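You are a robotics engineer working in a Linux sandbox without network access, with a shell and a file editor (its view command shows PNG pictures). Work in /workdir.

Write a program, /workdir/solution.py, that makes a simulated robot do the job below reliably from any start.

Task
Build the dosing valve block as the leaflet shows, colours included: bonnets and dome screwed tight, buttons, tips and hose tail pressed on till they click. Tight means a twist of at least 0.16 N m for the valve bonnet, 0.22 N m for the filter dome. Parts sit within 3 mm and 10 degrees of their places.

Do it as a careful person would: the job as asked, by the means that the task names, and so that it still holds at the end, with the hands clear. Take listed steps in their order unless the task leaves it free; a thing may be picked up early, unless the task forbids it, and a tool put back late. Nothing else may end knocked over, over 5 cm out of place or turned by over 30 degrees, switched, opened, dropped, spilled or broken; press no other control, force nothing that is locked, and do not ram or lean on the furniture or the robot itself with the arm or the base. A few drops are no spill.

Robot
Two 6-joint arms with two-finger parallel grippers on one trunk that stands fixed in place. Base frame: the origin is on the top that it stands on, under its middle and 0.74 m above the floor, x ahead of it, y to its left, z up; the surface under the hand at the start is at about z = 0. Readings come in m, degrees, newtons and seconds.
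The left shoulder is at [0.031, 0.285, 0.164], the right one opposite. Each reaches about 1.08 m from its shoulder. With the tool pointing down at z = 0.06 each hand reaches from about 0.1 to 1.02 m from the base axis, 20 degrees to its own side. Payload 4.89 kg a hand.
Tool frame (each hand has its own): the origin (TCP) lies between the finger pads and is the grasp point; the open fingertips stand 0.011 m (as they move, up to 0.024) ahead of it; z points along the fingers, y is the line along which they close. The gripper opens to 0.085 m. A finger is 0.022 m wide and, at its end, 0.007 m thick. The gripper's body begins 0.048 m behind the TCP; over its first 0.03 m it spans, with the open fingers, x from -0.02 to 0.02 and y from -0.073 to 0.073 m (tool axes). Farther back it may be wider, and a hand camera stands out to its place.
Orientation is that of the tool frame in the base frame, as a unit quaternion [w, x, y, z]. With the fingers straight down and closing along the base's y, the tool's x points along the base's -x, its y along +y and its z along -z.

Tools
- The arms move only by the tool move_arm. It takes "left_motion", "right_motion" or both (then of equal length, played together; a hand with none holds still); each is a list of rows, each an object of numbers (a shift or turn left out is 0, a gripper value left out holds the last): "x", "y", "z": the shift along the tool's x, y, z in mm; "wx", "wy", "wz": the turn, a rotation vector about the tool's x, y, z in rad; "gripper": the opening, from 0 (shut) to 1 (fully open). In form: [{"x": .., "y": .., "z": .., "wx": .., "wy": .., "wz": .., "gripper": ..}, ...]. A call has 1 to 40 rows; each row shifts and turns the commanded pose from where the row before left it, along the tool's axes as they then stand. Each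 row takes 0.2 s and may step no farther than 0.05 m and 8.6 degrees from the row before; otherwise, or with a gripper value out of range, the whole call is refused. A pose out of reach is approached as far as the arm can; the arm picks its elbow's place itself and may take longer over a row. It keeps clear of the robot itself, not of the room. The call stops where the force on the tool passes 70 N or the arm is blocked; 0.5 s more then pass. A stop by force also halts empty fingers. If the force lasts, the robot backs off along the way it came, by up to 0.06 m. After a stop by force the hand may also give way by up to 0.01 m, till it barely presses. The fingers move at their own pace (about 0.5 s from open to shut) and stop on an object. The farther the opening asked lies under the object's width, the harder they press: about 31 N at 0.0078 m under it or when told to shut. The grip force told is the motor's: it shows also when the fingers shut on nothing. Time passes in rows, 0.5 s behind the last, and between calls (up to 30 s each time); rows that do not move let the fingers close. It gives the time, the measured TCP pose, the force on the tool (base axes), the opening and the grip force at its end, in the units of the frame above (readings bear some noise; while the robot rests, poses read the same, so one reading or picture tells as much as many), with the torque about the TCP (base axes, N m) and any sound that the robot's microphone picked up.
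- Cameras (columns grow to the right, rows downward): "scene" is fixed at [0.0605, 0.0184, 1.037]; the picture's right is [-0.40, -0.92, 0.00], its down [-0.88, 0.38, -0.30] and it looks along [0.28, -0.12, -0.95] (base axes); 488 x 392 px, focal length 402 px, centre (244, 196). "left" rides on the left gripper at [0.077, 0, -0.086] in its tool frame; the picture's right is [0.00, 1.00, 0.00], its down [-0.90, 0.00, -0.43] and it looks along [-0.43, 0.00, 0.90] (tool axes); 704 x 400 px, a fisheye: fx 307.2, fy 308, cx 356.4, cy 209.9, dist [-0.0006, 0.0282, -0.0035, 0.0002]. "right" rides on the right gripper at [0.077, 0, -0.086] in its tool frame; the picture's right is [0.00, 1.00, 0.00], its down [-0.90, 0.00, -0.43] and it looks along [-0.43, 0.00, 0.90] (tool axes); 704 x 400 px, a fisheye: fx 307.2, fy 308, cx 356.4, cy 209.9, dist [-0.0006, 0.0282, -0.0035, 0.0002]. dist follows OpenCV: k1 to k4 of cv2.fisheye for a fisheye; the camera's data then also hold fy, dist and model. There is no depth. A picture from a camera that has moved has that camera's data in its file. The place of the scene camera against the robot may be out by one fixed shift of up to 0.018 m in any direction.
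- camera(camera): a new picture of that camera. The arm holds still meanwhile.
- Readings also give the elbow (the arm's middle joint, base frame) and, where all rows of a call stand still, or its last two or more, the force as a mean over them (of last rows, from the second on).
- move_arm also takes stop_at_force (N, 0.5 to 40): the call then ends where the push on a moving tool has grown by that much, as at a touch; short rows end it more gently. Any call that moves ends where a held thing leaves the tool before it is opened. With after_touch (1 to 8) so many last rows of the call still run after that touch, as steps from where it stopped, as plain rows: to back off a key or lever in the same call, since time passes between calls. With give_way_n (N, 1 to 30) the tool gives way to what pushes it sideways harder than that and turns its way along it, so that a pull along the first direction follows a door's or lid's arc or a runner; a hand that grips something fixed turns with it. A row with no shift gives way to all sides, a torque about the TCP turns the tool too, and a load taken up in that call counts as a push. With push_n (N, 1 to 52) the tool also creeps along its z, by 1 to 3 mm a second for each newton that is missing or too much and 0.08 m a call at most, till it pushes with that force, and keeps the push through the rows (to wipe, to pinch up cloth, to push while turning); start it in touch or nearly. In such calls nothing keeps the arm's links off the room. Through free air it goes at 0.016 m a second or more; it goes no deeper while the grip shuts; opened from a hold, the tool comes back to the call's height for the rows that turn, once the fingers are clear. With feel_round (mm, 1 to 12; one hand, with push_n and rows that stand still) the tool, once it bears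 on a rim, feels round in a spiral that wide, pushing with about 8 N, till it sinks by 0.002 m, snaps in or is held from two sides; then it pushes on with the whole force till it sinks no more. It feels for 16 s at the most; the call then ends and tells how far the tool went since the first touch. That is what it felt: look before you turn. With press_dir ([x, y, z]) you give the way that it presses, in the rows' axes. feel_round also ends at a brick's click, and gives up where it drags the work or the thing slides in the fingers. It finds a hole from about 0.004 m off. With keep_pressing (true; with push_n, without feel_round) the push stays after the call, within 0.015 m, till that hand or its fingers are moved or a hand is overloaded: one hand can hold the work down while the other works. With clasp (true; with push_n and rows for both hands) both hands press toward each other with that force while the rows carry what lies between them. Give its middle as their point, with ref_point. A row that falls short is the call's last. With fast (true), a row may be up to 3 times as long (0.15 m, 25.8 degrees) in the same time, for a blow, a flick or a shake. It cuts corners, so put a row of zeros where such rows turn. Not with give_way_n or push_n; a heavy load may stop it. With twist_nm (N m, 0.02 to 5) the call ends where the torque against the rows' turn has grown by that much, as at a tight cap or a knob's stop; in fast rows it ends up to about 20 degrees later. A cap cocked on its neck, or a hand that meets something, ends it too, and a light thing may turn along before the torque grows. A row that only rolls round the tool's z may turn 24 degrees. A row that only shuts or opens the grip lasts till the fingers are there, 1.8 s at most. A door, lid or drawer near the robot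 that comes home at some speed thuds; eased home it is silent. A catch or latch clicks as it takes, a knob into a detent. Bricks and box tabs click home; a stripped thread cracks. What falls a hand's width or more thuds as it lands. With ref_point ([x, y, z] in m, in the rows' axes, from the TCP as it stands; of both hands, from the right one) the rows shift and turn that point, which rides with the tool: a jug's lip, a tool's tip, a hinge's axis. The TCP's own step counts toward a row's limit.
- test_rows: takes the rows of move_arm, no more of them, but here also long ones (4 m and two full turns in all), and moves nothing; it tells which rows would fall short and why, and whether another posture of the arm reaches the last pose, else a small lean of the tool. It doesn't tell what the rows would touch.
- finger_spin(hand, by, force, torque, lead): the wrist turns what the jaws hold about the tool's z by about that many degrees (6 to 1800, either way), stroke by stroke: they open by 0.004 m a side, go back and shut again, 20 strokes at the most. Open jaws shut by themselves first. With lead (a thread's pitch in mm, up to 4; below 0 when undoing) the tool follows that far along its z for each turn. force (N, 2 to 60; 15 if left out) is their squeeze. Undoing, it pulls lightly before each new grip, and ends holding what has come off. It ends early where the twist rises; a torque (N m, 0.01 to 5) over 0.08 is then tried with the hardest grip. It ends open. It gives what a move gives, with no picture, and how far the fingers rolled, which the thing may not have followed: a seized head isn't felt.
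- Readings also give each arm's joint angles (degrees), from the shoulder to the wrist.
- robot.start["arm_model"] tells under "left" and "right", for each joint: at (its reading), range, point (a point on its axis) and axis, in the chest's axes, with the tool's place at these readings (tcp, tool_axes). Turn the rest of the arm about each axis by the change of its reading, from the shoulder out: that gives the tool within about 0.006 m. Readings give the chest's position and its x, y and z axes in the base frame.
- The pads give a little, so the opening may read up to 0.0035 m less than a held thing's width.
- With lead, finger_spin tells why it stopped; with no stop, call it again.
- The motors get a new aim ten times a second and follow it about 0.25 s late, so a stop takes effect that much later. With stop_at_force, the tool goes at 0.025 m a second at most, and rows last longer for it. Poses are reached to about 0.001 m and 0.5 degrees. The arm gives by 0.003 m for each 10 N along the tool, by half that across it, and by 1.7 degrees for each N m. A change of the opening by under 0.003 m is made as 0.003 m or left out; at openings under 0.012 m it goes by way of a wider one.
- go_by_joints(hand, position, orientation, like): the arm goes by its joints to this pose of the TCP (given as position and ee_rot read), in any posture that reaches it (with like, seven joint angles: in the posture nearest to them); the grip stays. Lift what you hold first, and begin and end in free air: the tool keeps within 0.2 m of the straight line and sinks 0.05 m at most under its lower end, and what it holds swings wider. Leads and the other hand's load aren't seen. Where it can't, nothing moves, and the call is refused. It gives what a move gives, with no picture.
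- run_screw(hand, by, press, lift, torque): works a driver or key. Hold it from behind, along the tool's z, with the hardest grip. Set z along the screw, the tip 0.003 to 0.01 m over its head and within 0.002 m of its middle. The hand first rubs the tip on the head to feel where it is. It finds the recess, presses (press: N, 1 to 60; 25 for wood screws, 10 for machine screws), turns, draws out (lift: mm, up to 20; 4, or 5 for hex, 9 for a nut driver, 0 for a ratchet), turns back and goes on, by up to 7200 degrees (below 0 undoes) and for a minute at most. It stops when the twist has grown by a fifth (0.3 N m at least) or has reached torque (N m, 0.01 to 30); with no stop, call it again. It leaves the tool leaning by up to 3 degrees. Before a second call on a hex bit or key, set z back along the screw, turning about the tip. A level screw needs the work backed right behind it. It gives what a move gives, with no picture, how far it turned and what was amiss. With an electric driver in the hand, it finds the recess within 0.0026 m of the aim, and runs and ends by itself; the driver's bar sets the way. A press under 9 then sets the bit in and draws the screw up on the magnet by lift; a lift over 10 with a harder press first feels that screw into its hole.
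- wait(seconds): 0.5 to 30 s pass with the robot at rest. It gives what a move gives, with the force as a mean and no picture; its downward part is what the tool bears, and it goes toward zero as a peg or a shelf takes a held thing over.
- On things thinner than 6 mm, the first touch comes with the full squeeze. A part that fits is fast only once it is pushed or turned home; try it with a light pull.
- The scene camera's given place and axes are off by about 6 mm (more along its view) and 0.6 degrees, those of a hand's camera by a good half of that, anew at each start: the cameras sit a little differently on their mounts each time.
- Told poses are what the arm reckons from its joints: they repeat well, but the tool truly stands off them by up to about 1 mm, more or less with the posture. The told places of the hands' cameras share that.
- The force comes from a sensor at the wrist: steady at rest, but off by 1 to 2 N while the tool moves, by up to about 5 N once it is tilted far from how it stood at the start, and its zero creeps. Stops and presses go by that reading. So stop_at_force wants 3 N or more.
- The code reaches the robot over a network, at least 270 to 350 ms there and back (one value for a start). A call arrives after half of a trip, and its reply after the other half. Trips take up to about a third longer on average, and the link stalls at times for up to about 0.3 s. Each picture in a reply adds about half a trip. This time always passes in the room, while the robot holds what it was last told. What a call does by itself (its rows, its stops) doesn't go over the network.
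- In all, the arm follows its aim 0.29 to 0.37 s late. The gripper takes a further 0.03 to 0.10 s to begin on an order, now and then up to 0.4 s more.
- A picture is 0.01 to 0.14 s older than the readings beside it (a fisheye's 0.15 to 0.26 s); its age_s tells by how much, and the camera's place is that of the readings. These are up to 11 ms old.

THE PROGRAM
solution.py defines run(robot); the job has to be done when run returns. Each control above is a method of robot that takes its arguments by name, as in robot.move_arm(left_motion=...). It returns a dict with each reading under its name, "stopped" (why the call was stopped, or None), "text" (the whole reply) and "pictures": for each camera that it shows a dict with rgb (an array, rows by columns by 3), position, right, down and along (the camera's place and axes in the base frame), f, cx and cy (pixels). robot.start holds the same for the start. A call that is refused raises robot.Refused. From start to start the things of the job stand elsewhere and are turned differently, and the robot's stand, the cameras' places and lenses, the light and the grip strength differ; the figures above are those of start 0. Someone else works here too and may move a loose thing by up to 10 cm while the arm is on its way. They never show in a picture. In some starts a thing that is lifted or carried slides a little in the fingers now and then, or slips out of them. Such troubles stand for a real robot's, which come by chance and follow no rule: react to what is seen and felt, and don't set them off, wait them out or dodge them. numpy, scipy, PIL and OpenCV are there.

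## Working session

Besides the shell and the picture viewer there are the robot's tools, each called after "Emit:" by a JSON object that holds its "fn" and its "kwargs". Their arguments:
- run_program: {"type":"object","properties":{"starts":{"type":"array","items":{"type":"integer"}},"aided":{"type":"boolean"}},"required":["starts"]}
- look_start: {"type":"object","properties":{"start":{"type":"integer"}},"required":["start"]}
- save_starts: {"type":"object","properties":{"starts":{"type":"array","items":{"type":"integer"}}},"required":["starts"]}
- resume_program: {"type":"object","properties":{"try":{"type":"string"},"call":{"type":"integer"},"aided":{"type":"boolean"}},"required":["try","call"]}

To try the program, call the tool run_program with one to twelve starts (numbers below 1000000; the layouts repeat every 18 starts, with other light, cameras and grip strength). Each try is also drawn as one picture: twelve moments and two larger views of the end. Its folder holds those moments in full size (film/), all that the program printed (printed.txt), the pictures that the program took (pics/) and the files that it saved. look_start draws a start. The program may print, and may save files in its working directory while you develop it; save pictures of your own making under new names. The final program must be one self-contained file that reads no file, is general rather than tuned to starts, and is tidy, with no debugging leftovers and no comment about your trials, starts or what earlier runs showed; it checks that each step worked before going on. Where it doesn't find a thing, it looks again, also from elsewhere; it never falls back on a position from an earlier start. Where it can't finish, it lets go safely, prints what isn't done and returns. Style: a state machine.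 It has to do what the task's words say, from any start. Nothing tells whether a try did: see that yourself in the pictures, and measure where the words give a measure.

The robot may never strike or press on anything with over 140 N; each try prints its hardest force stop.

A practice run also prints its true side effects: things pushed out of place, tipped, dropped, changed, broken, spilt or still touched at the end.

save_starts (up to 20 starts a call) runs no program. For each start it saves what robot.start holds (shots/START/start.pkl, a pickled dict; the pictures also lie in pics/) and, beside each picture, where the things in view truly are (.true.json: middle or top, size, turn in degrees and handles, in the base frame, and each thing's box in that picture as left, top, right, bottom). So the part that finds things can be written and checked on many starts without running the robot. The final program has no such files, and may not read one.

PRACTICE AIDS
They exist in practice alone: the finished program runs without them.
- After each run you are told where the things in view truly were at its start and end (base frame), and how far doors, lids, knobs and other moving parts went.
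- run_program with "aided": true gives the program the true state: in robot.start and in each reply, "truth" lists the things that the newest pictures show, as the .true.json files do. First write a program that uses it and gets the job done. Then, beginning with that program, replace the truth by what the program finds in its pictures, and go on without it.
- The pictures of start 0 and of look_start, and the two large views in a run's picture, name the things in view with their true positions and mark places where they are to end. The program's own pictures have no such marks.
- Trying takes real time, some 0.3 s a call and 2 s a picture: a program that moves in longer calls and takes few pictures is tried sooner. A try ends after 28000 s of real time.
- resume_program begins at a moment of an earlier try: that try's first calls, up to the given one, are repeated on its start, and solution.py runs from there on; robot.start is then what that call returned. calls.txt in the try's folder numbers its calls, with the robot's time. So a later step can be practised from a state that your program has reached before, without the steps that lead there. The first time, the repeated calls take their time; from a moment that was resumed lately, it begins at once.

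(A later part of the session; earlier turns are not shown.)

```bash
cd /workdir; cat src/a_geometry.py src/b_robot.py src/c_camera.py
```

```text
"""Builds the dosing valve block of the leaflet with a two-armed robot.

Lengths are in millimetres and angles in degrees unless a name says otherwise.
The hand cameras are calibrated on the block and on the fingers, every part is
found by matching its turned outline to the pictures, and a state machine
(class Job) picks, checks, fits and fastens the parts in the leaflet's order.
"""
import heapq
import re
from collections import Counter
from dataclasses import dataclass, replace
from functools import lru_cache
from itertools import islice, product

import cv2
import numpy as np
from scipy import ndimage

UP = np.array([0.0, 0.0, 1.0])


# ---------------------------------------------------------------- geometry

def unit(v):
    v = np.asarray(v, float)
    return v / (np.linalg.norm(v, axis=-1, keepdims=True) + 1e-12)


def rotation(vector_deg):
    return cv2.Rodrigues(np.radians(np.asarray(vector_deg, float)))[0]


def rotation_vector(matrix):
    return np.degrees(cv2.Rodrigues(matrix)[0].ravel())


def about_z(angle):
    c, s = np.cos(np.radians(angle)), np.sin(np.radians(angle))
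    return np.array([[c, -s, 0], [s, c, 0], [0, 0, 1]])


def about_y(angle):
    c, s = np.cos(np.radians(angle)), np.sin(np.radians(angle))
    return np.array([[c, 0, s], [0, 1, 0], [-s, 0, c]])


def level(heading):
    """The horizontal unit vector with this heading."""
    return about_z(heading)[:, 0]


def heading_of(v):
    return float(np.degrees(np.arctan2(v[1], v[0])))


def wrap(angle):
    return (angle + 180) % 360 - 180


def angle_between(a, b):
    return float(np.degrees(np.arccos(np.clip(unit(a) @ unit(b), -1, 1))))


def from_quaternion(q):
    w, x, y, z = unit(q)
    skew = np.array([[0, -z, y], [z, 0, -x], [-y, x, 0]])
    return np.eye(3) + 2 * w * skew + 2 * skew @ skew


@dataclass(frozen=True)
class Pose:
    """A tool pose whose closing axis is level.

    At heading 0 and tilt 0 the fingers point down and the camera looks ahead;
    a positive tilt raises the camera and leans the hand toward its heading.
    """
    p: np.ndarray
    heading: float = 0.0
    tilt: float = 0.0

    @property
    def R(self):
        return about_z(self.heading) @ np.diag([-1.0, 1.0, -1.0]) @ about_y(self.tilt)

    def shifted(self, shift):
        return replace(self, p=self.p + shift)

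    def at_height(self, z):
        return replace(self, p=np.array([self.p[0], self.p[1], z]))

    def turn_to(self, other):
        return float(np.hypot(other.heading - self.heading, other.tilt - self.tilt))

    def toward(self, other, share):
        return Pose(self.p + share * (other.p - self.p),
                    self.heading + share * (other.heading - self.heading),
                    self.tilt + share * (other.tilt - self.tilt))


@dataclass
class Box:
    centre: np.ndarray
    R: np.ndarray
    half: np.ndarray

    def distance(self, points):
        over = np.abs((points - self.centre) @ self.R) - self.half
        return np.linalg.norm(np.maximum(over, 0), axis=-1) + np.minimum(over.max(axis=-1), 0)


@dataclass
class Post:
    """An upright cylinder that reaches down to the table."""
    top: np.ndarray
    radius: float

    def distance(self, points):
        d = points - self.top
        return corner_distance(np.hypot(d[..., 0], d[..., 1]) - self.radius, d[..., 2])


def corner_distance(a, b):
    """The distance from a corner, given those from its two faces; negative inside."""
    return np.hypot(np.maximum(a, 0), np.maximum(b, 0)) + np.minimum(np.maximum(a, b), 0)


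def ray_hits_box(origin, rays, low, high):
    """Which of the segments origin .. origin + ray cross an axis-parallel box."""
    rays = np.where(np.abs(rays) < 1e-9, 1e-9, rays)
    a, b = (np.asarray(low) - origin) / rays, (np.asarray(high) - origin) / rays
    enter, leave = np.minimum(a, b).max(axis=-1), np.maximum(a, b).min(axis=-1)
    return (enter < np.minimum(leave, 1)) & (leave > 0)


# ---------------------------------------------------------------- the robot

FULL_GAP = 85.0
SHOULDER = np.array([60.0, -420.0, 164.0])      # the right one; the left is its mirror image
UPPER_ARM, FOREARM, SIDESTEP, WRIST, HAND = 425.0, 392.0, 133.5, 100.0, 242.0
OUTER, ROOT = slice(None, -10), slice(-10, None)    # of an arm's balls; those of its root are in its hand's way
ROW_STEP, ROW_TURN = 45.0, 7.8
HOVER = 45.0            # how high the hand waits over where it is to work
THREAD_LEAD, THREAD_TURN = 1.5, 1060.0     # a cap's lead, and its turn from the thread's start to its end
GIVE = 0.07             # how far the hand slips outward for each newton that it pushes down with


def fingertip(gap):
    """How far the fingertips stand ahead of the TCP at this opening."""
    return float(np.sqrt(57.0 ** 2 - (gap / 2 - 5.8) ** 2) - 32.9)


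def arm_balls(side, pose):
    """Balls (x, y, z, radius) that cover an arm from wrist to base; None if it can't get to this tool pose."""
    mirror = np.array([1.0, -side, 1.0])
    x, _, z = pose.R.T * mirror
    cuff = pose.p * mirror - HAND * z
    offset = cuff - SHOULDER
    span = np.hypot(offset[0], offset[1])
    if span < SIDESTEP + 35:
        return None
    pan = heading_of(offset) - np.degrees(np.arcsin(SIDESTEP / span))
    out, across = level(pan), level(pan + 90)
    link = unit(np.cross(z, across))
    knuckle = cuff - WRIST * link
    ahead, rise = (knuckle - SHOULDER) @ out, knuckle[2] - SHOULDER[2]
    bend = np.arccos(np.clip((ahead ** 2 + rise ** 2 - UPPER_ARM ** 2 - FOREARM ** 2)
                             / (2 * UPPER_ARM * FOREARM), -1, 1))
    lift = np.arctan2(rise, ahead) + np.arctan2(FOREARM * np.sin(bend), UPPER_ARM + FOREARM * np.cos(bend))
    flex = 90 + np.degrees(bend - lift + np.arctan2(link[2], link @ out))
    roll = pan + side * pose.heading
    roll += wrap(np.degrees(np.arctan2(-x @ np.cross(z, link), -x @ link)) - roll)
    if not (18 < np.degrees(bend) < 158.5 and -55 < flex < 262 and abs(roll) < 168
            and abs(z @ across) < 0.94 and -56 < pan < 75):
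        return None
    elbow = SHOULDER + UPPER_ARM * (np.cos(lift) * out + np.sin(lift) * UP)
    joint = knuckle - 127 * across
    limbs = [(cuff + 15 * link, knuckle - 15 * link, 50, 4), (knuckle, joint - 15 * across, 50, 4),
             (joint, elbow, 50, 8), (elbow + 138 * across, SHOULDER + 138 * across, 62, 10),
             (SHOULDER + 150 * across, SHOULDER, 62, 4), (SHOULDER - 99 * UP, SHOULDER, 90, 1)]
    return np.vstack([np.column_stack([np.linspace(a, b, n) * mirror, np.full(n, r)])
                      for a, b, r, n in limbs])


def lattice(xs, ys, zs, radius):
    grid = np.stack(np.meshgrid(xs, ys, zs, [radius]), axis=-1)
    return grid.reshape(-1, 4).astype(float)


HAND_BODY = np.vstack([
    lattice([-12, 0, 12], [-18, 0, 18], [-57], 9),
    lattice([-10, 10], [-56, -36, -12, 12, 36, 56], [-68, -86], 13),
    lattice([0], [0], [-112, -135], 42),
    lattice([0], [0], [-160, -185, -210, -242], 45),
    lattice([-46], [-18, 0, 18], [-102, -120], 14),
    lattice([52, 70], [0], [-102], 14),
    lattice([77, 90], [-7, 7], [-92, -106], 12)])


@lru_cache(maxsize=200)
def finger_balls(gap):
    """Balls that cover both fingers, in the tool frame."""
    g, t = gap / 2, fingertip(gap)
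    one = np.vstack([
        lattice([-11, 11], [g, g + 7], [t], 0),
        lattice([-9, -4.5, 0, 4.5, 9], [g + 2, g + 5.5], [t - 2], 2),
        lattice([-8, -3, 3, 8], [g + 3, g + 11], t - np.array([7, 12, 18, 24, 30]), 3.2),
        lattice([-8, 0, 8], [g + 8, g + 21], [t - 38, t - 47], 7),
        lattice([-8, 8], [0.6 * g + 36], [t - 62], 10)])
    return np.vstack([one, one * [1, -1, 1, 1]])


def carried(balls, pose):
    """Tool-frame balls in the base frame."""
    return np.column_stack([balls[:, :3] @ pose.R.T + pose.p, balls[:, 3]])


def gap_between(balls, others):
    return float((np.linalg.norm(balls[:, None, :3] - others[:, :3], axis=-1) - balls[:, 3:] - others[:, 3]).min())


def eased(start, end, step=ROW_STEP):
    """Poses from start to end, close enough for one row each and slowing toward the end."""
    rows = max(np.linalg.norm(end.p - start.p) / step, start.turn_to(end) / ROW_TURN)
    if rows < 1e-4:
        return []
    n = int(np.ceil(rows))
    return [start.toward(end, k / n) for k in [*range(1, n), n - 0.4, n - 0.1, n]]


class Arm:
    """Moves one arm, and keeps track of the pose that its motors aim at."""

    def __init__(self, robot, name):
        self.robot, self.name = robot, name
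        self.side = 1 if name == "left" else -1
        self.rest = Pose(np.array([480.0, 500 * self.side, 360]), 25 * self.side)
        self.clicks = 0
        self.barred = []        # poses that have turned out to be beyond it
        self.read(robot.start)
        self.camera = Camera(robot.start["pictures"][name], self.told_p, self.R)
        self.adopt()

    def read(self, reply):
        def value(key):
            return np.array(reply[f"{self.name}_{key}"], float)
        self.told_p, self.R = 1000 * value("position"), from_quaternion(value("ee_rot"))
        self.gap, self.pan = 1000 * float(value("finger_gap")), float(value("joint angles")[0])
        self.stopped, self.text = reply.get("stopped") or "", reply.get("text", "")
        self.clicks += any(sound in self.text.partition("heard")[2] for sound in ("snap", "click"))

    @property
    def p(self):
        return self.told_p + self.camera.offset

    @property
    def parked(self):
        return bool(np.linalg.norm(self.pose.p - self.rest.p) < 20)

    def adopt(self):
        """Takes the measured pose as the aim, after the robot has steered by itself."""
        self.aim_p, self.aim_R = self.p, self.R
        heading = wrap(heading_of(self.R[:, 1]) - 90 + self.side * self.pan) - self.side * self.pan
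        lean = -self.R[:, 2]
        self.pose = Pose(self.p, heading, float(np.degrees(np.arctan2(lean @ level(heading), lean[2]))))

    def row(self, shift):
        return dict(zip("xyz", map(float, self.R.T @ shift)))

    def rows_to(self, poses):
        rows, p, R = [], self.aim_p, self.aim_R
        for pose in poses:
            values = [*R.T @ (pose.p - p), *np.radians(rotation_vector(R.T @ pose.R))]
            rows.append(dict(zip(("x", "y", "z", "wx", "wy", "wz"), map(float, values))))
            p, R = pose.p, pose.R
        return rows

    def reaches(self, *stops):
        """Asks the robot whether it can go through the given poses, and bars those that it can't."""
        poses = [a.toward(b, share) for a, b in zip((self.pose, *stops), stops)
                 for share in np.linspace(0, 1, 2 + int(a.turn_to(b) / 45))[1:]][:40]
        try:
            text = self.robot.test_rows(**{f"{self.name}_motion": self.rows_to(poses)})["text"]
        except self.robot.Refused:
            return True
        short = re.findall(r"\d+", text.partition("fall short:")[2].partition("(")[0])
        self.barred += [poses[int(row) - 1] for row in short]
        return not short

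    def bars(self, pose):
        return any(np.linalg.norm(bar.p - pose.p) + 2 * bar.turn_to(pose) < 18 for bar in self.barred)

    def play(self, rows, **options):
        self.read(self.robot.move_arm(**{f"{self.name}_motion": rows}, **options))

    def move(self, *stops, step=ROW_STEP, **options):
        """Goes through the given poses; tells whether it got to the last one."""
        poses = [pose for a, b in zip((self.pose, *stops), stops) for pose in eased(a, b, step)]
        poses = poses or [self.pose]
        if angle_between(self.aim_R[:, 1], self.pose.R[:, 1]) > 0.7:
            poses.insert(0, self.pose)
        for first in range(0, len(poses), 40):
            rows = self.rows_to(poses[first:first + 40])
            self.pose = poses[first:first + 40][-1]
            self.aim_p, self.aim_R = self.pose.p, self.pose.R
            self.play(rows, **options)
            miss, twist = self.p - self.aim_p, rotation_vector(self.aim_R.T @ self.R)
            if self.stopped or np.linalg.norm(miss) > 8 or np.linalg.norm(twist) > 4:
                self.adopt()
                return False
        self.aim_p = self.aim_p + miss * (0.9 if np.linalg.norm(miss) > 1.2 else 0.5)
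        self.aim_R = self.aim_R @ rotation(twist * (0.9 if np.linalg.norm(twist) > 0.7 else 0.4))
        return True

    def feel(self, *stops, force=4.5, step=4.5):
        """Goes through the given poses until the push has grown by this force; tells whether it never did."""
        return self.move(*stops, step=step, stop_at_force=force)

    def hit(self, pose):
        """Comes down on a pose again and again, until it stands closer to it than the arm usually gets."""
        for _ in range(8):
            if np.linalg.norm((self.p - pose.p)[:2]) < 0.35:
                break
            self.move(pose.shifted(2.5 * UP), pose)

    def raised(self, pose, height):
        """The pose at another height, drawn back along the fingers if the arm's own root is in the way."""
        def passes(between):
            limbs, fingers = arm_balls(self.side, between), np.vstack([finger_balls(0), finger_balls(FULL_GAP)])
            return limbs is not None and gap_between(carried(fingers, between), limbs[ROOT]) > 20

        overs = [pose.at_height(height).shifted(back * np.sign(pose.tilt) * level(pose.heading))
                 for back in (0, 25, 50, 75)]
        return next((over for over in overs if passes(over) and passes(pose.toward(over, 0.6))), overs[0])

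    def over(self, pose, by=HOVER):
        return self.raised(pose, pose.p[2] + by)

    def rise(self, by=HOVER):
        return self.move(self.over(self.pose, by), step=15)

    def bear_down(self, force, rows, **options):
        if abs(self.pose.tilt) > 5:
            options["press_dir"] = [float(c) for c in self.R.T @ -UP]
        self.play(rows, push_n=force, **options)
        self.adopt()

    def push(self, force, wiggle=0.0):
        """Pushes straight down in spite of the arm's give, and circles meanwhile if a radius is given."""
        give = GIVE * force * level(-self.side * self.pan)
        radii = [0, 0, 0, 0.5, *[1] * 12, 0.5, 0, 0] if wiggle else [0] * 8
        path = [wiggle * radius * level(45 * k) - give * min(1, (k + 1) / 3) for k, radius in enumerate(radii)]
        self.bear_down(force, [self.row(shift) for shift in np.diff([0 * UP, *path], axis=0)])

    def drag(self, shift):
        """Moves slowly sideways while pressing lightly."""
        rows = min(int(np.linalg.norm(shift) / 0.4) + 1, 34)
        self.bear_down(4, [{}] * 2 + [self.row(shift / rows)] * rows + [{}] * 3)

    def feel_round(self):
        self.bear_down(9, [{}] * 8, feel_round=3)

    def spin(self, by, torque):
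        """Turns what the jaws hold along its thread; tells how far the fingers rolled."""
        lead = THREAD_LEAD if by > 0 else -THREAD_LEAD
        self.read(self.robot.finger_spin(hand=self.name, by=by, force=25, torque=torque, lead=lead))
        self.adopt()
        return sum(map(float, re.findall(r"fingers rolled: (-?[\d.]+)", self.text)[:1]))

    def grip(self, gap):
        self.play([{"gripper": float(np.clip(gap / FULL_GAP, 0, 1))}, {}])

    def look(self):
        picture = self.robot.camera(camera=self.name)["pictures"][self.name]
        return View(self.camera, picture, self.told_p, self.gap)


# ---------------------------------------------------------------- pictures

OPPONENTS = np.float32([[1, -0.5, -0.5], [0, 0.866, -0.866], [1 / 3, 1 / 3, 1 / 3]])
# A paint's hue, the tolerance of that hue and the least colour strength.
HUES = {"red": (5, 11, 0.6), "orange": (31, 7, 0.65), "yellow": (53, 8, 0.6), "brass": (50, 9, 0.55),
        "green": (130, 16, 0.33), "teal": (178, 13, 0.33), "blue": (213, 13, 0.45),
        "purple": (279, 20, 0.33), "wood": (36, 16, 0.33)}
# A colourless paint's range of lightness, as a logarithm against the block's grey.
GREYS = {"white": (0.1, 9), "grey": (-0.6, 0.3), "steel": (-1.2, 9), "black": (-9, -0.5), "dark": (-9, -0.4)}


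def camera_axes(picture):
    u, _, vt = np.linalg.svd(np.column_stack([picture[key] for key in ("right", "down", "along")]))
    return u @ vt


def ramp(value, zero, one):
    return np.clip((value - zero) / (one - zero), 0, 1)


class Camera:
    """A hand camera: its place on the tool as told and as calibrated, and its colour cast."""

    def __init__(self, picture, tool_p, tool_R):
        self.told_R = tool_R.T @ camera_axes(picture)
        self.told_p = tool_R.T @ (1000 * np.array(picture["position"]) - tool_p)
        self.error = np.zeros(6)        # a shift and a turn in the tool frame
        self.offset = np.zeros(3)       # how far the arm truly stands off its told poses
        self.white = np.full(3, 4.8)    # the logarithm of what the block's grey reads


class View:
    """One picture of a hand camera, with the pose of the tool that it was taken from."""

    def __init__(self, camera, picture, tool_p, gap):
        self.camera, self.told_p, self.gap = camera, tool_p, gap
        self.tool_R = camera_axes(picture) @ camera.told_R.T
        self.focal = np.array([picture["f"], picture["fy"]])
        self.centre = np.array([picture["cx"], picture["cy"]])
        self.lens = picture["dist"]
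        self.rgb = np.asarray(picture["rgb"], np.uint8)
        self.size = np.array(self.rgb.shape[1::-1])
        self.update()

    def update(self):
        """Takes over the camera's newest calibration."""
        camera, self.maps = self.camera, {}
        self.tool_p = self.told_p + camera.offset
        self.eye = self.tool_p + self.tool_R @ (camera.told_p + camera.error[:3])
        self.R = self.tool_R @ rotation(camera.error[3:]) @ camera.told_R

    def project(self, points):
        local = (points - self.eye) @ self.R
        out = np.hypot(local[..., 0], local[..., 1]) + 1e-9
        angle = np.arctan2(out, local[..., 2])
        square, k = angle * angle, self.lens
        bent = angle * (1 + square * (k[0] + square * (k[1] + square * (k[2] + square * k[3]))))
        return local[..., :2] * (bent / out)[..., None] * self.focal + self.centre

    def sees(self, points):
        """Which points are inside the picture and not behind the gripper."""
        pixels = self.project(points)
        seen = ((pixels > 5) & (pixels < self.size - 6)).all(axis=-1)
        seen &= np.linalg.norm(pixels - self.size / 2, axis=-1) < self.size[0] / 2 - 12
        eye, rays = (self.eye - self.tool_p) @ self.tool_R, (points - self.eye) @ self.tool_R
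        g, t = self.gap / 2, fingertip(self.gap)
        for low, high in (([-11, g - 1, -60], [11, g + 14, t]),
                          ([-14, g + 2, -90], [14, g + 28, t - 40]),
                          ([-19, 0, -120], [19, 0.5 * g + 52, -46])):
            for flip in ([1, 1, 1], [1, -1, 1]):
                seen &= ~ray_hits_box(eye * flip, rays * flip, low, high)
        return seen

    def map(self, name):
        """The picture's tones, its edges ("grain") or its likeness to a paint, kept as integers."""
        if name not in self.maps:
            if name == "tone":
                values = cv2.GaussianBlur(np.sqrt(self.rgb + np.float32(8)), (0, 0), 0.7)
            else:
                values = self.grain() if name == "grain" else self.likeness(name)
            self.maps[name] = (1000 * values).astype(np.int16)
        return self.maps[name]

    def read(self, name, pixels):
        flat = np.asarray(pixels, np.float32).reshape(len(pixels), -1, 2)
        values = cv2.remap(self.map(name), flat, None, cv2.INTER_LINEAR)
        return values.reshape(pixels.shape[:-1] + values.shape[2:]) / np.float32(1000)

    def grain(self):
        """The direction of the edges as a vector of the doubled angle, and how clear they are."""
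        gx = cv2.Sobel(self.map("tone"), cv2.CV_32F, 1, 0, scale=1 / 8000)
        gy = cv2.Sobel(self.map("tone"), cv2.CV_32F, 0, 1, scale=1 / 8000)
        xx, yy, xy = (gx * gx).sum(axis=2), (gy * gy).sum(axis=2), (gx * gy).sum(axis=2)
        return np.dstack([xx - yy, 2 * xy, xx + yy]) / (xx + yy + 0.17 ** 2)[..., None]

    def likeness(self, paint):
        logs = np.log(cv2.GaussianBlur(self.rgb, (3, 3), 0.6) + np.float32(8)) - np.float32(self.camera.white)
        warm, green, light = cv2.split(cv2.transform(logs, OPPONENTS))
        strength, hue = cv2.cartToPolar(warm, green, angleInDegrees=True)
        if paint in HUES:
            middle, width, least = HUES[paint]
            return ramp(np.abs(wrap(hue - middle)), 1.6 * width, width) * ramp(strength, 0.7 * least, least)
        darkest, lightest = GREYS[paint]
        like = ramp(light, darkest - 0.3, darkest) * ramp(light, lightest + 0.3, lightest)
        if paint == "steel":
            glitter = np.abs(light - cv2.GaussianBlur(light, (0, 0), 2.5))
            like *= ramp(cv2.GaussianBlur(glitter, (0, 0), 2), 0.03, 0.08)
        return like if paint == "dark" else like * ramp(strength, 0.32, 0.2)

    def support(self, points, tangents, shifts):
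        """How well the picture's edges follow an outline (-1 to 1), for each shifted copy of it."""
        dx, dy = unit(self.project(points + 0.1 * tangents) - self.project(points)).T
        grain = self.read("grain", self.project(points + shifts[:, None]))
        return (grain[..., 0] * (dy * dy - dx * dx) - grain[..., 1] * 2 * dx * dy).mean(axis=1)

    def find_edges(self, points, tangents, reach):
        """Looks across each piece of outline for an edge, up to reach pixels away.

        Gives how far off it lies, whether there is one, and how that distance
        changes as the point moves.
        """
        pixels = self.project(points)
        slopes = np.stack([self.project(points + 0.1 * e) - pixels for e in np.eye(3)], axis=1) / 0.1
        normals = unit(np.einsum("nk,nkc->nc", tangents, slopes))[:, ::-1] * [1, -1]
        steps = np.arange(-reach - 1, reach + 1.01, 0.5)
        tones = self.read("tone", pixels[:, None] + steps[:, None] * normals[:, None])
        contrast = np.linalg.norm(tones[:, 2:] - tones[:, :-2], axis=-1)
        before, here, after, steps = contrast[:, :-2], contrast[:, 1:-1], contrast[:, 2:], steps[2:-2]
        peaks = (here >= before) & (here > after) & (here > 0.12)
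        best = np.argmax(peaks * np.sqrt(here) * np.exp(-0.8 * (steps / reach) ** 2), axis=1)
        before, here, after, found = (a[np.arange(len(best)), best] for a in (before, here, after, peaks))
        offsets = steps[best] + 0.25 * np.clip((before - after) / (before - 2 * here + after - 1e-9), -1, 1)
        return offsets, found, np.einsum("nkc,nc->nk", slopes, normals)


def robust_step(slopes, offsets, scale, spread, strayed):
    """The change of parameters that best explains the offsets, given their prior spread."""
    step = np.zeros(len(spread))
    stiffness = np.diag(1 / np.asarray(spread, float) ** 2)
    for _ in range(5):
        weights = 1 / (1 + ((offsets - slopes @ step) / scale) ** 2)
        step = np.linalg.solve(slopes.T @ (slopes * weights[:, None]) + stiffness,
                               slopes.T @ (weights * offsets) - stiffness @ strayed)
    return step
```

```bash
cd /workdir; cat src/d_shapes.py src/e_parts.py src/f_block.py
```

```text
# ---------------------------------------------------------------- turned shapes

class Shape:
    """A turned part. Its profile runs from the foot's middle round to the top's middle.

    Each row holds a radius, a height and the paint of the stretch that begins there:
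    "" where its colour tells nothing, None where its edges tell nothing either.
    par is the share of its outline that a picture usually bears out.
    """

    def __init__(self, name, paint, profile, par=0.7):
        self.name, self.par = name, par
        self.corners = np.array([row[:2] for row in profile], float)
        self.paints = [row[2] for row in profile[:-1]]
        self.radius, self.height = self.corners.max(axis=0)
        self.paint = paint
        self.sections = np.array([(max(a[0], b[0]), a[1], b[1])
                                  for a, b in zip(self.corners, self.corners[1:]) if b[1] > a[1]]).reshape(-1, 3)
        self.bore, self.reach = self.corners[:, 0].min(), np.hypot(self.radius, self.height / 2)
        self.solid = np.zeros((1000, 400), np.uint8)
        cv2.fillPoly(self.solid, [np.round(10 * self.corners + [0, 100]).astype(np.int32)], 1)
        self.solid = cv2.erode(self.solid, np.ones((5, 5), np.uint8))
        self.looks = {}

    def shows(self, points, eye):
        """Which points of the surface the part doesn't hide itself."""
        walk = points[:, None] + unit(eye - points)[:, None] * np.arange(0.8, 75, 0.8)[:, None]
        out = np.minimum(10 * np.hypot(walk[..., 0], walk[..., 1]), 399).astype(int)
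        return ~self.solid[np.clip(10 * walk[..., 2] + 100, 0, 999).astype(int), out].any(axis=1)

    def look(self, eye_out, eye_up):
        """The outline (points, tangents) and the faces (points, paints) seen from the +x side."""
        slant = round(np.degrees(np.arctan2(eye_out, eye_up - self.height / 2)) / 4)
        far = round(6 * np.log(np.hypot(eye_out, eye_up - self.height / 2)))
        if (slant, far) not in self.looks:
            eye = np.exp(far / 6) * about_y(4 * slant + 0.1)[:, 2] + self.height / 2 * UP
            self.looks[slant, far] = (*self.outline(eye), *self.faces(eye))
        return self.looks[slant, far]

    def outline(self, eye):
        stretches = np.diff(self.corners, axis=0)
        normals = unit(stretches[:, ::-1] * [1, -1])
        spacing = max(1.6, self.radius / 7)
        points, tangents = [], []
        for k, (r, z) in enumerate(self.corners[1:-1], start=1):
            if None in self.paints[k - 1:k + 1]:
                continue
            turn = np.linspace(0, 2 * np.pi, max(int(2 * np.pi * r / spacing), 8), endpoint=False)
            below, above = (n[0] * (eye[0] * np.cos(turn) - r) + n[1] * (eye[2] - z) > 0
                            for n in normals[k - 1:k + 1])
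            crease = normals[k - 1] @ normals[k] < 0.5 or self.paints[k - 1] != self.paints[k]
            turn = turn[(below != above) | (below & crease)]
            points.append(round_axis(r, turn, z))
            tangents.append(round_axis(1, turn + np.pi / 2, 0))
        for corner, stretch, normal, paint in zip(self.corners, stretches, normals, self.paints):
            count = int(np.linalg.norm(stretch) / spacing)
            if normal[0] < 0.05 or not count or paint is None:
                continue
            r, z = (corner + ((np.arange(count) + 0.5) / count)[:, None] * stretch).T
            cosine = (r - normal[1] / normal[0] * (eye[2] - z)) / eye[0]
            r, z, cosine = (a[abs(cosine) < 1] for a in (r, z, cosine))
            for turn in (np.arccos(cosine), -np.arccos(cosine)):
                points.append(round_axis(r, turn, z))
                tangents.append(unit(round_axis(stretch[0], turn, stretch[1])))
        points, tangents = np.vstack(points), np.vstack(tangents)
        shown = self.shows(points, eye)
        return points[shown], tangents[shown]

    def faces(self, eye):
        stretches = np.diff(self.corners, axis=0)
        areas = np.cumsum(np.linalg.norm(stretches, axis=1) * (self.corners[:-1, 0] + self.corners[1:, 0]))
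        along = np.interp((np.arange(200) + 0.5) / 200, np.append(0, areas) / areas[-1], np.arange(len(self.corners)))
        k, turn = along.astype(int), 2.39996 * np.arange(200)
        r, z = (self.corners[k] + (along - k)[:, None] * stretches[k]).T
        points = round_axis(r, turn, z)
        facing = (unit(round_axis(stretches[k, 1], turn, -stretches[k, 0])) * unit(eye - points)).sum(axis=1)
        paints = np.array([paint or "" for paint in self.paints])[k]
        shown = (facing > 0.3) & self.shows(points, eye) & (paints != "")
        return points[shown], paints[shown]


def round_axis(radius, turn, height):
    return np.stack(np.broadcast_arrays(radius * np.cos(turn), radius * np.sin(turn), height + 0.0), axis=-1)


@dataclass(eq=False)
class Thing:
    """A shape at a place: the middle of its length, and the way from its foot to its top."""
    shape: Shape
    centre: np.ndarray
    axis: np.ndarray
    score: float = 0.0

    def at(self, height):
        """The point on the axis at this height over the foot."""
        return self.centre + (height - self.shape.height / 2) * self.axis

    def seen_from(self, eye):
        foot = self.at(0)
        up = (eye - foot) @ self.axis
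        out = eye - foot - up * self.axis + 1e-6
        axes = np.array([unit(out), np.cross(self.axis, unit(out)), self.axis])
        edges, tangents, faces, paints = self.shape.look(np.linalg.norm(out), up)
        return foot + edges @ axes, tangents @ axes, foot + faces @ axes, paints

    @property
    def lean(self):
        return angle_between(self.axis, UP)

    def distance(self, points):
        d = points - self.at(0)
        along = (d @ self.axis)[..., None]
        out = np.sqrt(np.maximum((d * d).sum(axis=-1, keepdims=True) - along ** 2, 0))
        radius, low, high = self.shape.sections.T
        outside = np.maximum(out - radius, self.shape.bore - out if self.shape.bore else -np.inf)
        return corner_distance(outside, np.maximum(low - along, along - high)).min(axis=-1)

    def balls(self):
        heights = np.linspace(0.15, 0.85, 4) * self.shape.height
        return np.array([[*self.at(height), np.hypot(self.shape.radius, heights[0])] for height in heights])

    def held_at(self, pose):
        """This thing in the frame of a tool."""
        return replace(self, centre=(self.centre - pose.p) @ pose.R, axis=self.axis @ pose.R)

    def carried_by(self, pose):
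        """This thing of a tool's frame in the base frame."""
        return replace(self, centre=pose.R @ self.centre + pose.p, axis=pose.R @ self.axis)

    def flipped(self):
        return replace(self, axis=-self.axis)

    def sinks_into(self, other):
        core = self.balls()[:, :3]
        return (other.distance(core) + self.distance(core)).min() < -2 or other.distance(core).min() < 0

    def overlaps(self, other):
        return self.sinks_into(other) or other.sinks_into(self) or np.linalg.norm(self.centre - other.centre) < 8


def stem(paint):
    return Shape("stem", paint, [
        (0, 0, paint), (2.8, 0, paint), (3.9, 1.6, paint), (3.9, 17, paint), (7, 24, paint), (9.8, 24, paint),
        (9.8, 29, paint), (3.9, 29, paint), (3.9, 70.3, paint), (2.8, 72, paint), (0, 72, None)])


def button(paint):
    return Shape("button", paint, [
        (0, 8, None), (4.5, 8, ""), (4.5, 0, paint), (12.9, 0, paint), (12.9, 11, paint), (9.6, 14.6, paint),
        (0, 15, None)])


def nozzle(paint):
    return Shape("nozzle", paint, [
        (0, 0, paint), (5.8, 0, paint), (7, 2, paint), (7, 17, paint), (10.9, 17, paint), (10.9, 35, paint),
        (3.7, 35, "dark"), (3.7, 25, None), (0, 25, None)])


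def tip(paint):
    return Shape("tip", paint, [
        (0, 0, paint), (2.4, 0, paint), (3.3, 1.6, paint), (3.3, 10.2, paint), (6.7, 10.2, paint),
        (6.7, 21.8, paint), (3.6, 21.8, paint), (2.7, 30, paint), (0, 30, None)], par=0.5)


GASKET = Shape("gasket", "orange", [
    (16.2, 2.5, "orange"), (16.2, 0, "orange"), (21.3, 0, "orange"), (21.3, 5, "orange"),
    (16.2, 5, "orange"), (16.2, 2.5, None)])
SEAT = Shape("seat", "green", [
    (0, 6.5, None), (4.2, 6.5, ""), (4.2, 0, "green"), (10, 0, "green"), (10.9, 1.5, "green"), (10.9, 14, "green"),
    (4.2, 14, ""), (4.2, 7.5, None), (0, 7.5, None)])
FILTER = Shape("filter", "teal", [
    (0, 0, "teal"), (8.9, 0, "teal"), (10, 1.3, "teal"), (10, 6, "grey"), (10, 36, "teal"), (10, 40.7, "teal"),
    (8.9, 42, "teal"), (0, 42, None)])
SPRING = Shape("spring", "steel", [(0, 0, "steel"), (7.1, 0, "steel"), (7.1, 20, "steel"), (0, 20, None)], par=0.4)
DOME = Shape("dome", "black", [
    (0, 0, ""), (21, 0, "black"), (21, 8, ""), (19.3, 11, ""), (19.3, 56, ""), (0, 56, None)], par=0.55)
BONNET = Shape("bonnet", "white", [
    (0, 40, None), (16, 40, ""), (16, 0, "white"), (19.7, 0, "white"), (19.7, 48.5, ""), (18.7, 52, "white"),
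    (4.2, 52, "dark"), (4.2, 44, None), (0, 44, None)])
TAIL = Shape("hose tail", "brass", [
    (0, 0, "brass"), (4.5, 0, "brass"), (5.5, 2, "brass"), (5.5, 12, "brass"), (9.6, 12, "brass"),
    (9.6, 24, "brass"), (5.7, 24, "brass"), (5.7, 42, "brass"), (5, 46, "brass"), (0, 46, None)], par=0.5)
AREA = Shape("area to be searched", None, [(0, 0, None), (110, 0, None), (110, 2, None), (0, 2, None)])
STEMS = {paint: stem(paint) for paint in ("blue", "red")}
BUTTONS = {paint: button(paint) for paint in ("blue", "red")}
NOZZLES = {paint: nozzle(paint) for paint in ("white", "black")}
TIPS = {paint: tip(paint) for paint in ("yellow", "purple")}


# ---------------------------------------------------------------- the block and its surroundings

BLOCK_HEIGHT, MAT_HEIGHT = 43.0, 9.0
PITCH = 90.0                    # between the bosses
FRONT = -52.0                   # the row of holes, from the bosses
LEFT, MIDDLE, RIGHT = PITCH, 0.0, -PITCH
LEAFLET_WIDTH, LEAFLET_DEPTH, LEAFLET_HEIGHT = 420.0, 184.0, 262.0


def boss(bore, height, ring=None):
    return Shape("boss", ring, [
        (0, -1, None), (28, -1, None), (28, 0, ring and ""), (26, 0, ring), (20.4, 0, ring and ""),
        (17, 0, None), (17, height, None), (bore + 1, height, ""), (bore, height, ""), (bore, height - 2, None),
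        (0, height - 2, None)])


def hole(radius):
    return Shape("hole", None, [(0, -1, None), (radius + 2, -1, None), (radius + 2, 0, ""), (radius, 0, "dark"),
                                (0, 0, None)])


LANDMARKS = [(boss(10.7, 18), 0, LEFT), (boss(11.4, 16, "blue"), 0, MIDDLE), (boss(11.4, 16, "red"), 0, RIGHT),
             (hole(6), FRONT, LEFT), (hole(7.5), FRONT, MIDDLE), (hole(7.5), FRONT, RIGHT)]


@dataclass(frozen=True)
class Block:
    """The block's frame: its origin lies on the top face under the middle boss, x points away."""
    origin: np.ndarray
    heading: float

    @property
    def R(self):
        return about_z(self.heading)

    def point(self, x, y, z=0.0):
        return np.stack(np.broadcast_arrays(x, y, z), axis=-1) @ self.R.T + self.origin

    def local(self, points):
        return (points - self.origin) @ self.R

    def box(self, low, high):
        low, high = np.array(low, float), np.array(high, float)
        return Box(self.point(*(low + high) / 2), self.R, (high - low) / 2)

    @property
    def marks(self):
        return [Thing(shape, self.point(x, y, shape.height / 2), UP, 1.0) for shape, x, y in LANDMARKS]

    def seen_from(self, eye):
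        return [np.concatenate(column) for column in zip(*(mark.seen_from(eye) for mark in self.marks))]


class Landmarks(Thing):
    """The block's bosses and holes as one thing, whose axis is the block's x."""

    @property
    def block(self):
        return Block(self.centre, heading_of(self.axis))

    def seen_from(self, eye):
        return self.block.seen_from(eye)


class Plan:
    """A grid of points on the table, and what the pictures show there."""

    STEP = 3.0

    def __init__(self, views, height_at, seen=None):
        xs, ys = np.arange(30, 760, self.STEP), np.arange(-600, 600, self.STEP)
        self.points = np.stack([*np.meshgrid(xs, ys, indexing="ij"), np.zeros((len(xs), len(ys)))], axis=-1)
        self.points[..., 2] = height_at(self.points)
        self.sights = []
        for view in views:
            sparse = self.points[::3, ::3]
            weight = view.sees(sparse) * (300 / np.linalg.norm(sparse - view.eye, axis=-1)) ** 4
            if seen:
                weight *= seen(view.eye, sparse)
            weight = cv2.erode(np.float32(weight).repeat(3, 0).repeat(3, 1), np.ones((3, 3)))
            self.sights.append((view, np.float32(view.project(self.points)), weight[:len(xs), :len(ys)]))
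        self.total = sum(weight for _, _, weight in self.sights) + np.full((len(xs), len(ys)), 0.02, np.float32)

    def mean(self, value):
        return sum(value(view, pixels) * weight for view, pixels, weight in self.sights) / self.total

    def paint(self, paint):
        return self.mean(lambda view, pixels: view.read(paint, pixels))

    def clutter(self):
        """How much the edges round each point run in all directions, unlike those of a straight border."""
        def measure(view, pixels):
            a, b, clear = cv2.split(cv2.GaussianBlur(view.read("grain", pixels), (0, 0), 5 / self.STEP))
            return clear - np.hypot(a, b)
        clutter = self.mean(measure)
        return clutter - cv2.medianBlur(np.uint8(255 * clutter.clip(0, 1)), 41) / 255

    def peaks(self, values, least, apart, most):
        values, found = values.copy(), []
        while len(found) < most and values.max() > least:
            i, j = np.unravel_index(values.argmax(), values.shape)
            found.append(self.points[i, j])
            cv2.circle(values, (int(j), int(i)), int(apart / self.STEP), 0, -1)
        return found


class Relief:
    """Things of one height that stand on the marked cells of a plan."""

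    def __init__(self, plan, cells, top):
        self.corner, self.top = plan.points[0, 0, :2], top
        self.away = Plan.STEP * (ndimage.distance_transform_edt(~cells) - 0.5) if cells.any() else 999.0 + cells

    def distance(self, points):
        cells = np.moveaxis(points[..., :2] - self.corner, -1, 0) / Plan.STEP
        away = ndimage.map_coordinates(self.away, cells.reshape(2, -1), order=1, mode="nearest")
        return np.hypot(np.maximum(away.reshape(cells.shape[1:]), 0), np.maximum(points[..., 2] - self.top, 0))


def find_block(views):
    """Finds the blue and the red ring a pitch apart; None if they don't show."""
    plan = Plan(views, lambda points: BLOCK_HEIGHT)
    radius = plan.STEP * np.hypot(*np.mgrid[-12:13, -12:13])
    ring, beside = abs(radius - 23) < 4, (radius < 15) | (abs(radius - 33) < 3)
    kernel = ring / ring.sum() - beside / beside.sum()
    blues, reds = (plan.peaks(cv2.filter2D(plan.paint(paint), -1, kernel), 0.15, 30, 4) for paint in ("blue", "red"))
    for blue in blues:
        for red in reds:
            if abs(np.linalg.norm(blue - red) - PITCH) < 9:
                return Block(blue, heading_of(blue - red) - 90)
    return None


def sight_marks(view, block):
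    """Where the block's marks show, by a wide search: points, their offsets in pixels, and the slopes of these."""
    grid = np.mgrid[-18:18.1, -18:18.1].reshape(2, -1).T
    for mark in block.marks:
        points, tangents, _, _ = mark.seen_from(view.eye)
        seen, ray = view.sees(points), mark.centre - view.eye
        if seen.mean() > 0.6:
            across = unit([np.cross(ray, view.R[:, 0]), np.cross(ray, np.cross(ray, view.R[:, 0]))])
            best = grid[view.support(points[seen], tangents[seen], grid @ across).argmax()]
            scale = view.focal[0] / np.linalg.norm(ray)
            yield np.array([mark.centre] * 2), scale * best, scale * across, 2


def sight_edges(view, block, reach):
    """The same for the edges that lie near the marks' outlines, with the number of points that were tried."""
    points, tangents, _, _ = block.seen_from(view.eye)
    seen = view.sees(points)
    if seen.any():
        offsets, found, slopes = view.find_edges(points[seen], tangents[seen], reach)
        yield points[seen][found], offsets[found], slopes[found], seen.sum()


def calibrate(camera, views, block):
    """Fits the camera's mounting and the block's pose to the pictures; None if they don't agree."""
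    camera.error, camera.offset = np.zeros(6), np.zeros(3)
    spread, strayed = np.array([5, 5, 5, 1, 1, 1, 10, 10, 10, 4]), np.zeros(10)
    for reach in (None, None, 5, 4, 3, 2, 2):
        slopes, offsets, count = [], [], 0
        for view in views:
            view.update()
            for points, offset, slope, tried in sight_edges(view, block, reach) if reach else sight_marks(view, block):
                turns = [np.radians(np.cross(points - pivot, slope)) for pivot in (view.eye, block.origin)]
                slopes.append(np.hstack([-slope @ view.tool_R, -turns[0] @ view.tool_R, slope, turns[1][:, 2:]]))
                offsets.append(offset)
                count += tried
        if count < 16:
            return None
        offsets = np.concatenate(offsets)
        step = robust_step(np.vstack(slopes), offsets, reach / 4 if reach else 3, spread, strayed)
        strayed += step
        camera.error = strayed[:6].copy()
        block = Block(block.origin + step[6:9], block.heading + step[9])
    return block if (np.abs(offsets) < 0.8).sum() > 0.7 * count else None


def balance_white(camera, views, block):
    x, y = np.meshgrid(np.arange(-60.0, 21, 8), [-55.0, -45, -35, 35, 45, 55])
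    points = block.point(x.ravel(), y.ravel())
    tones = np.vstack([view.read("tone", view.project(points))[view.sees(points)] for view in views])
    camera.white = 2 * np.log(np.median(tones, axis=0))


def find_leaflet(views, block):
    """The frame in the middle of the leaflet's foot, found by its two slanting sides."""
    slope, shifts = np.array([LEAFLET_DEPTH, 0, LEAFLET_HEIGHT]), np.arange(-90, 90.1, 1.5)
    sides = np.vstack([np.outer(np.linspace(0.03, 0.55, 20), slope) + [0, y, 0]
                       for y in (-LEAFLET_WIDTH / 2, LEAFLET_WIDTH / 2)])
    best, found = -np.inf, None
    for back in np.arange(86, 117, 5.0):
        for turn in np.arange(-4.5, 4.6, 1.5):
            foot = Block(block.point(back, 0, -BLOCK_HEIGHT), block.heading + turn)
            points, moves = foot.point(*sides.T), np.outer(shifts, foot.R[:, 1])
            total = np.zeros(len(shifts))
            for view in views:
                shown = view.sees(points)
                if shown.any():
                    total += shown.sum() * view.support(points[shown], foot.R @ unit(slope), moves)
            if total.max() > best:
                best, found = total.max(), Block(foot.origin + moves[total.argmax()], foot.heading)
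    return found


class Bench:
    """What stays put: the table, the block on its mat and the leaflet."""

    def __init__(self, block, leaflet):
        self.block, self.leaflet = block, leaflet
        self.table = block.origin[2] - BLOCK_HEIGHT
        self.steps = [block.box([-230, -390, -60], [80, 390, MAT_HEIGHT - BLOCK_HEIGHT]),
                      block.box([-82, -148, -60], [42, 148, -30]),
                      block.box([-70, -125, -60], [30, 125, 0])]
        lean = np.degrees(np.arctan2(LEAFLET_DEPTH, LEAFLET_HEIGHT))
        length = np.hypot(LEAFLET_DEPTH, LEAFLET_HEIGHT)
        panel_R = leaflet.R @ about_y(lean)
        self.panel = Box(leaflet.origin + panel_R @ [30, 0, length / 2], panel_R,
                         np.array([33, LEAFLET_WIDTH / 2 + 2, length / 2 + 4]))
        self.top = Box(np.array([0, 0, self.table - 100]), np.eye(3), np.array([3000, 3000, 100]))
        self.bosses = [Post(block.point(0, y, height), 15.8) for y, height in ((LEFT, 18), (MIDDLE, 16), (RIGHT, 16))]
        self.fixtures = [self.panel, leaflet.box([0, -LEAFLET_WIDTH / 2, 0], [LEAFLET_DEPTH, LEAFLET_WIDTH / 2, 10]),
                         *self.bosses, *(Post(SHOULDER * [1, side, 1] + 70 * UP, 80) for side in (1, -1)),
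                         Post(np.array([-20.0, 0, 900]), 70)]
        self.stands = self.bystanders = None
        self.rails = []

    @property
    def obstacles(self):
        return [*self.fixtures, *self.rails, self.stands, self.bystanders]

    @property
    def solids(self):
        return [self.top, *self.steps, *self.obstacles]

    def find_props(self, views):
        """Notes the parts' wooden stands, and what is larger and warm in colour, as things to keep off."""
        plan = Plan(views, lambda points: self.ground(points) + 11, self.in_sight)
        wood, orange = plan.paint("wood") > 0.4, plan.paint("orange") > 0.6
        on_mat = self.ground(plan.points) > self.table
        patches = ndimage.binary_fill_holes(ndimage.binary_dilation(orange, iterations=2))
        gasket = ndimage.binary_propagation(ndimage.binary_erosion(patches, iterations=7), mask=patches)
        stands = wood & on_mat & ~ndimage.binary_dilation(gasket)
        warm = ndimage.binary_fill_holes(ndimage.binary_dilation((wood | orange) & ~on_mat, iterations=4))
        self.stands = Relief(plan, ndimage.binary_fill_holes(stands), self.table + MAT_HEIGHT + 12.5)
        self.bystanders = Relief(plan, ndimage.binary_opening(warm, np.ones((13, 13))), self.table + 95)

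    def on_rails(self, thing):
        return thing.shape is GASKET and thing.lean < 5 and 3 < thing.at(0)[2] - self.ground(thing.centre) < 11

    def note_rails(self, gasket):
        """Notes the two rails that the gasket hides while it lies on them."""
        x, y, z = self.block.local(gasket.at(0))
        self.rails = [self.block.box([x - 13, rail - 1.5, -60], [x + 13, rail + 1.5, z]) for rail in (y - 17, y + 17)]

    def open_ground(self, points):
        """Which points lie where a part may be found."""
        x, y, _ = np.moveaxis(self.block.local(points), -1, 0)
        free = (x < 230) & (abs(y) < 500) & (self.bystanders.distance(points) > 5)
        for _, mark_x, mark_y in LANDMARKS:
            free &= np.hypot(x - mark_x, y - mark_y) > 12
        for solid in self.fixtures:
            free &= solid.distance(points) > 5
        return free

    def ground(self, points):
        """The height of what lies under the points."""
        height = np.full(points.shape[:-1], self.table)
        for step in self.steps:
            inside = (np.abs((points - step.centre) @ step.R) < step.half)[..., :2].all(axis=-1)
            height = np.where(inside, step.centre[2] + step.half[2], height)
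        return height

    def in_sight(self, eye, points):
        """Which points neither the block nor the leaflet hides from an eye."""
        hidden = np.False_
        for box in (self.steps[-1], self.panel):
            origin, rays = (eye - box.centre) @ box.R, (points - eye) @ box.R
            hidden = hidden | ray_hits_box(origin, rays, 1 - box.half, box.half - 1)
        return ~hidden
```

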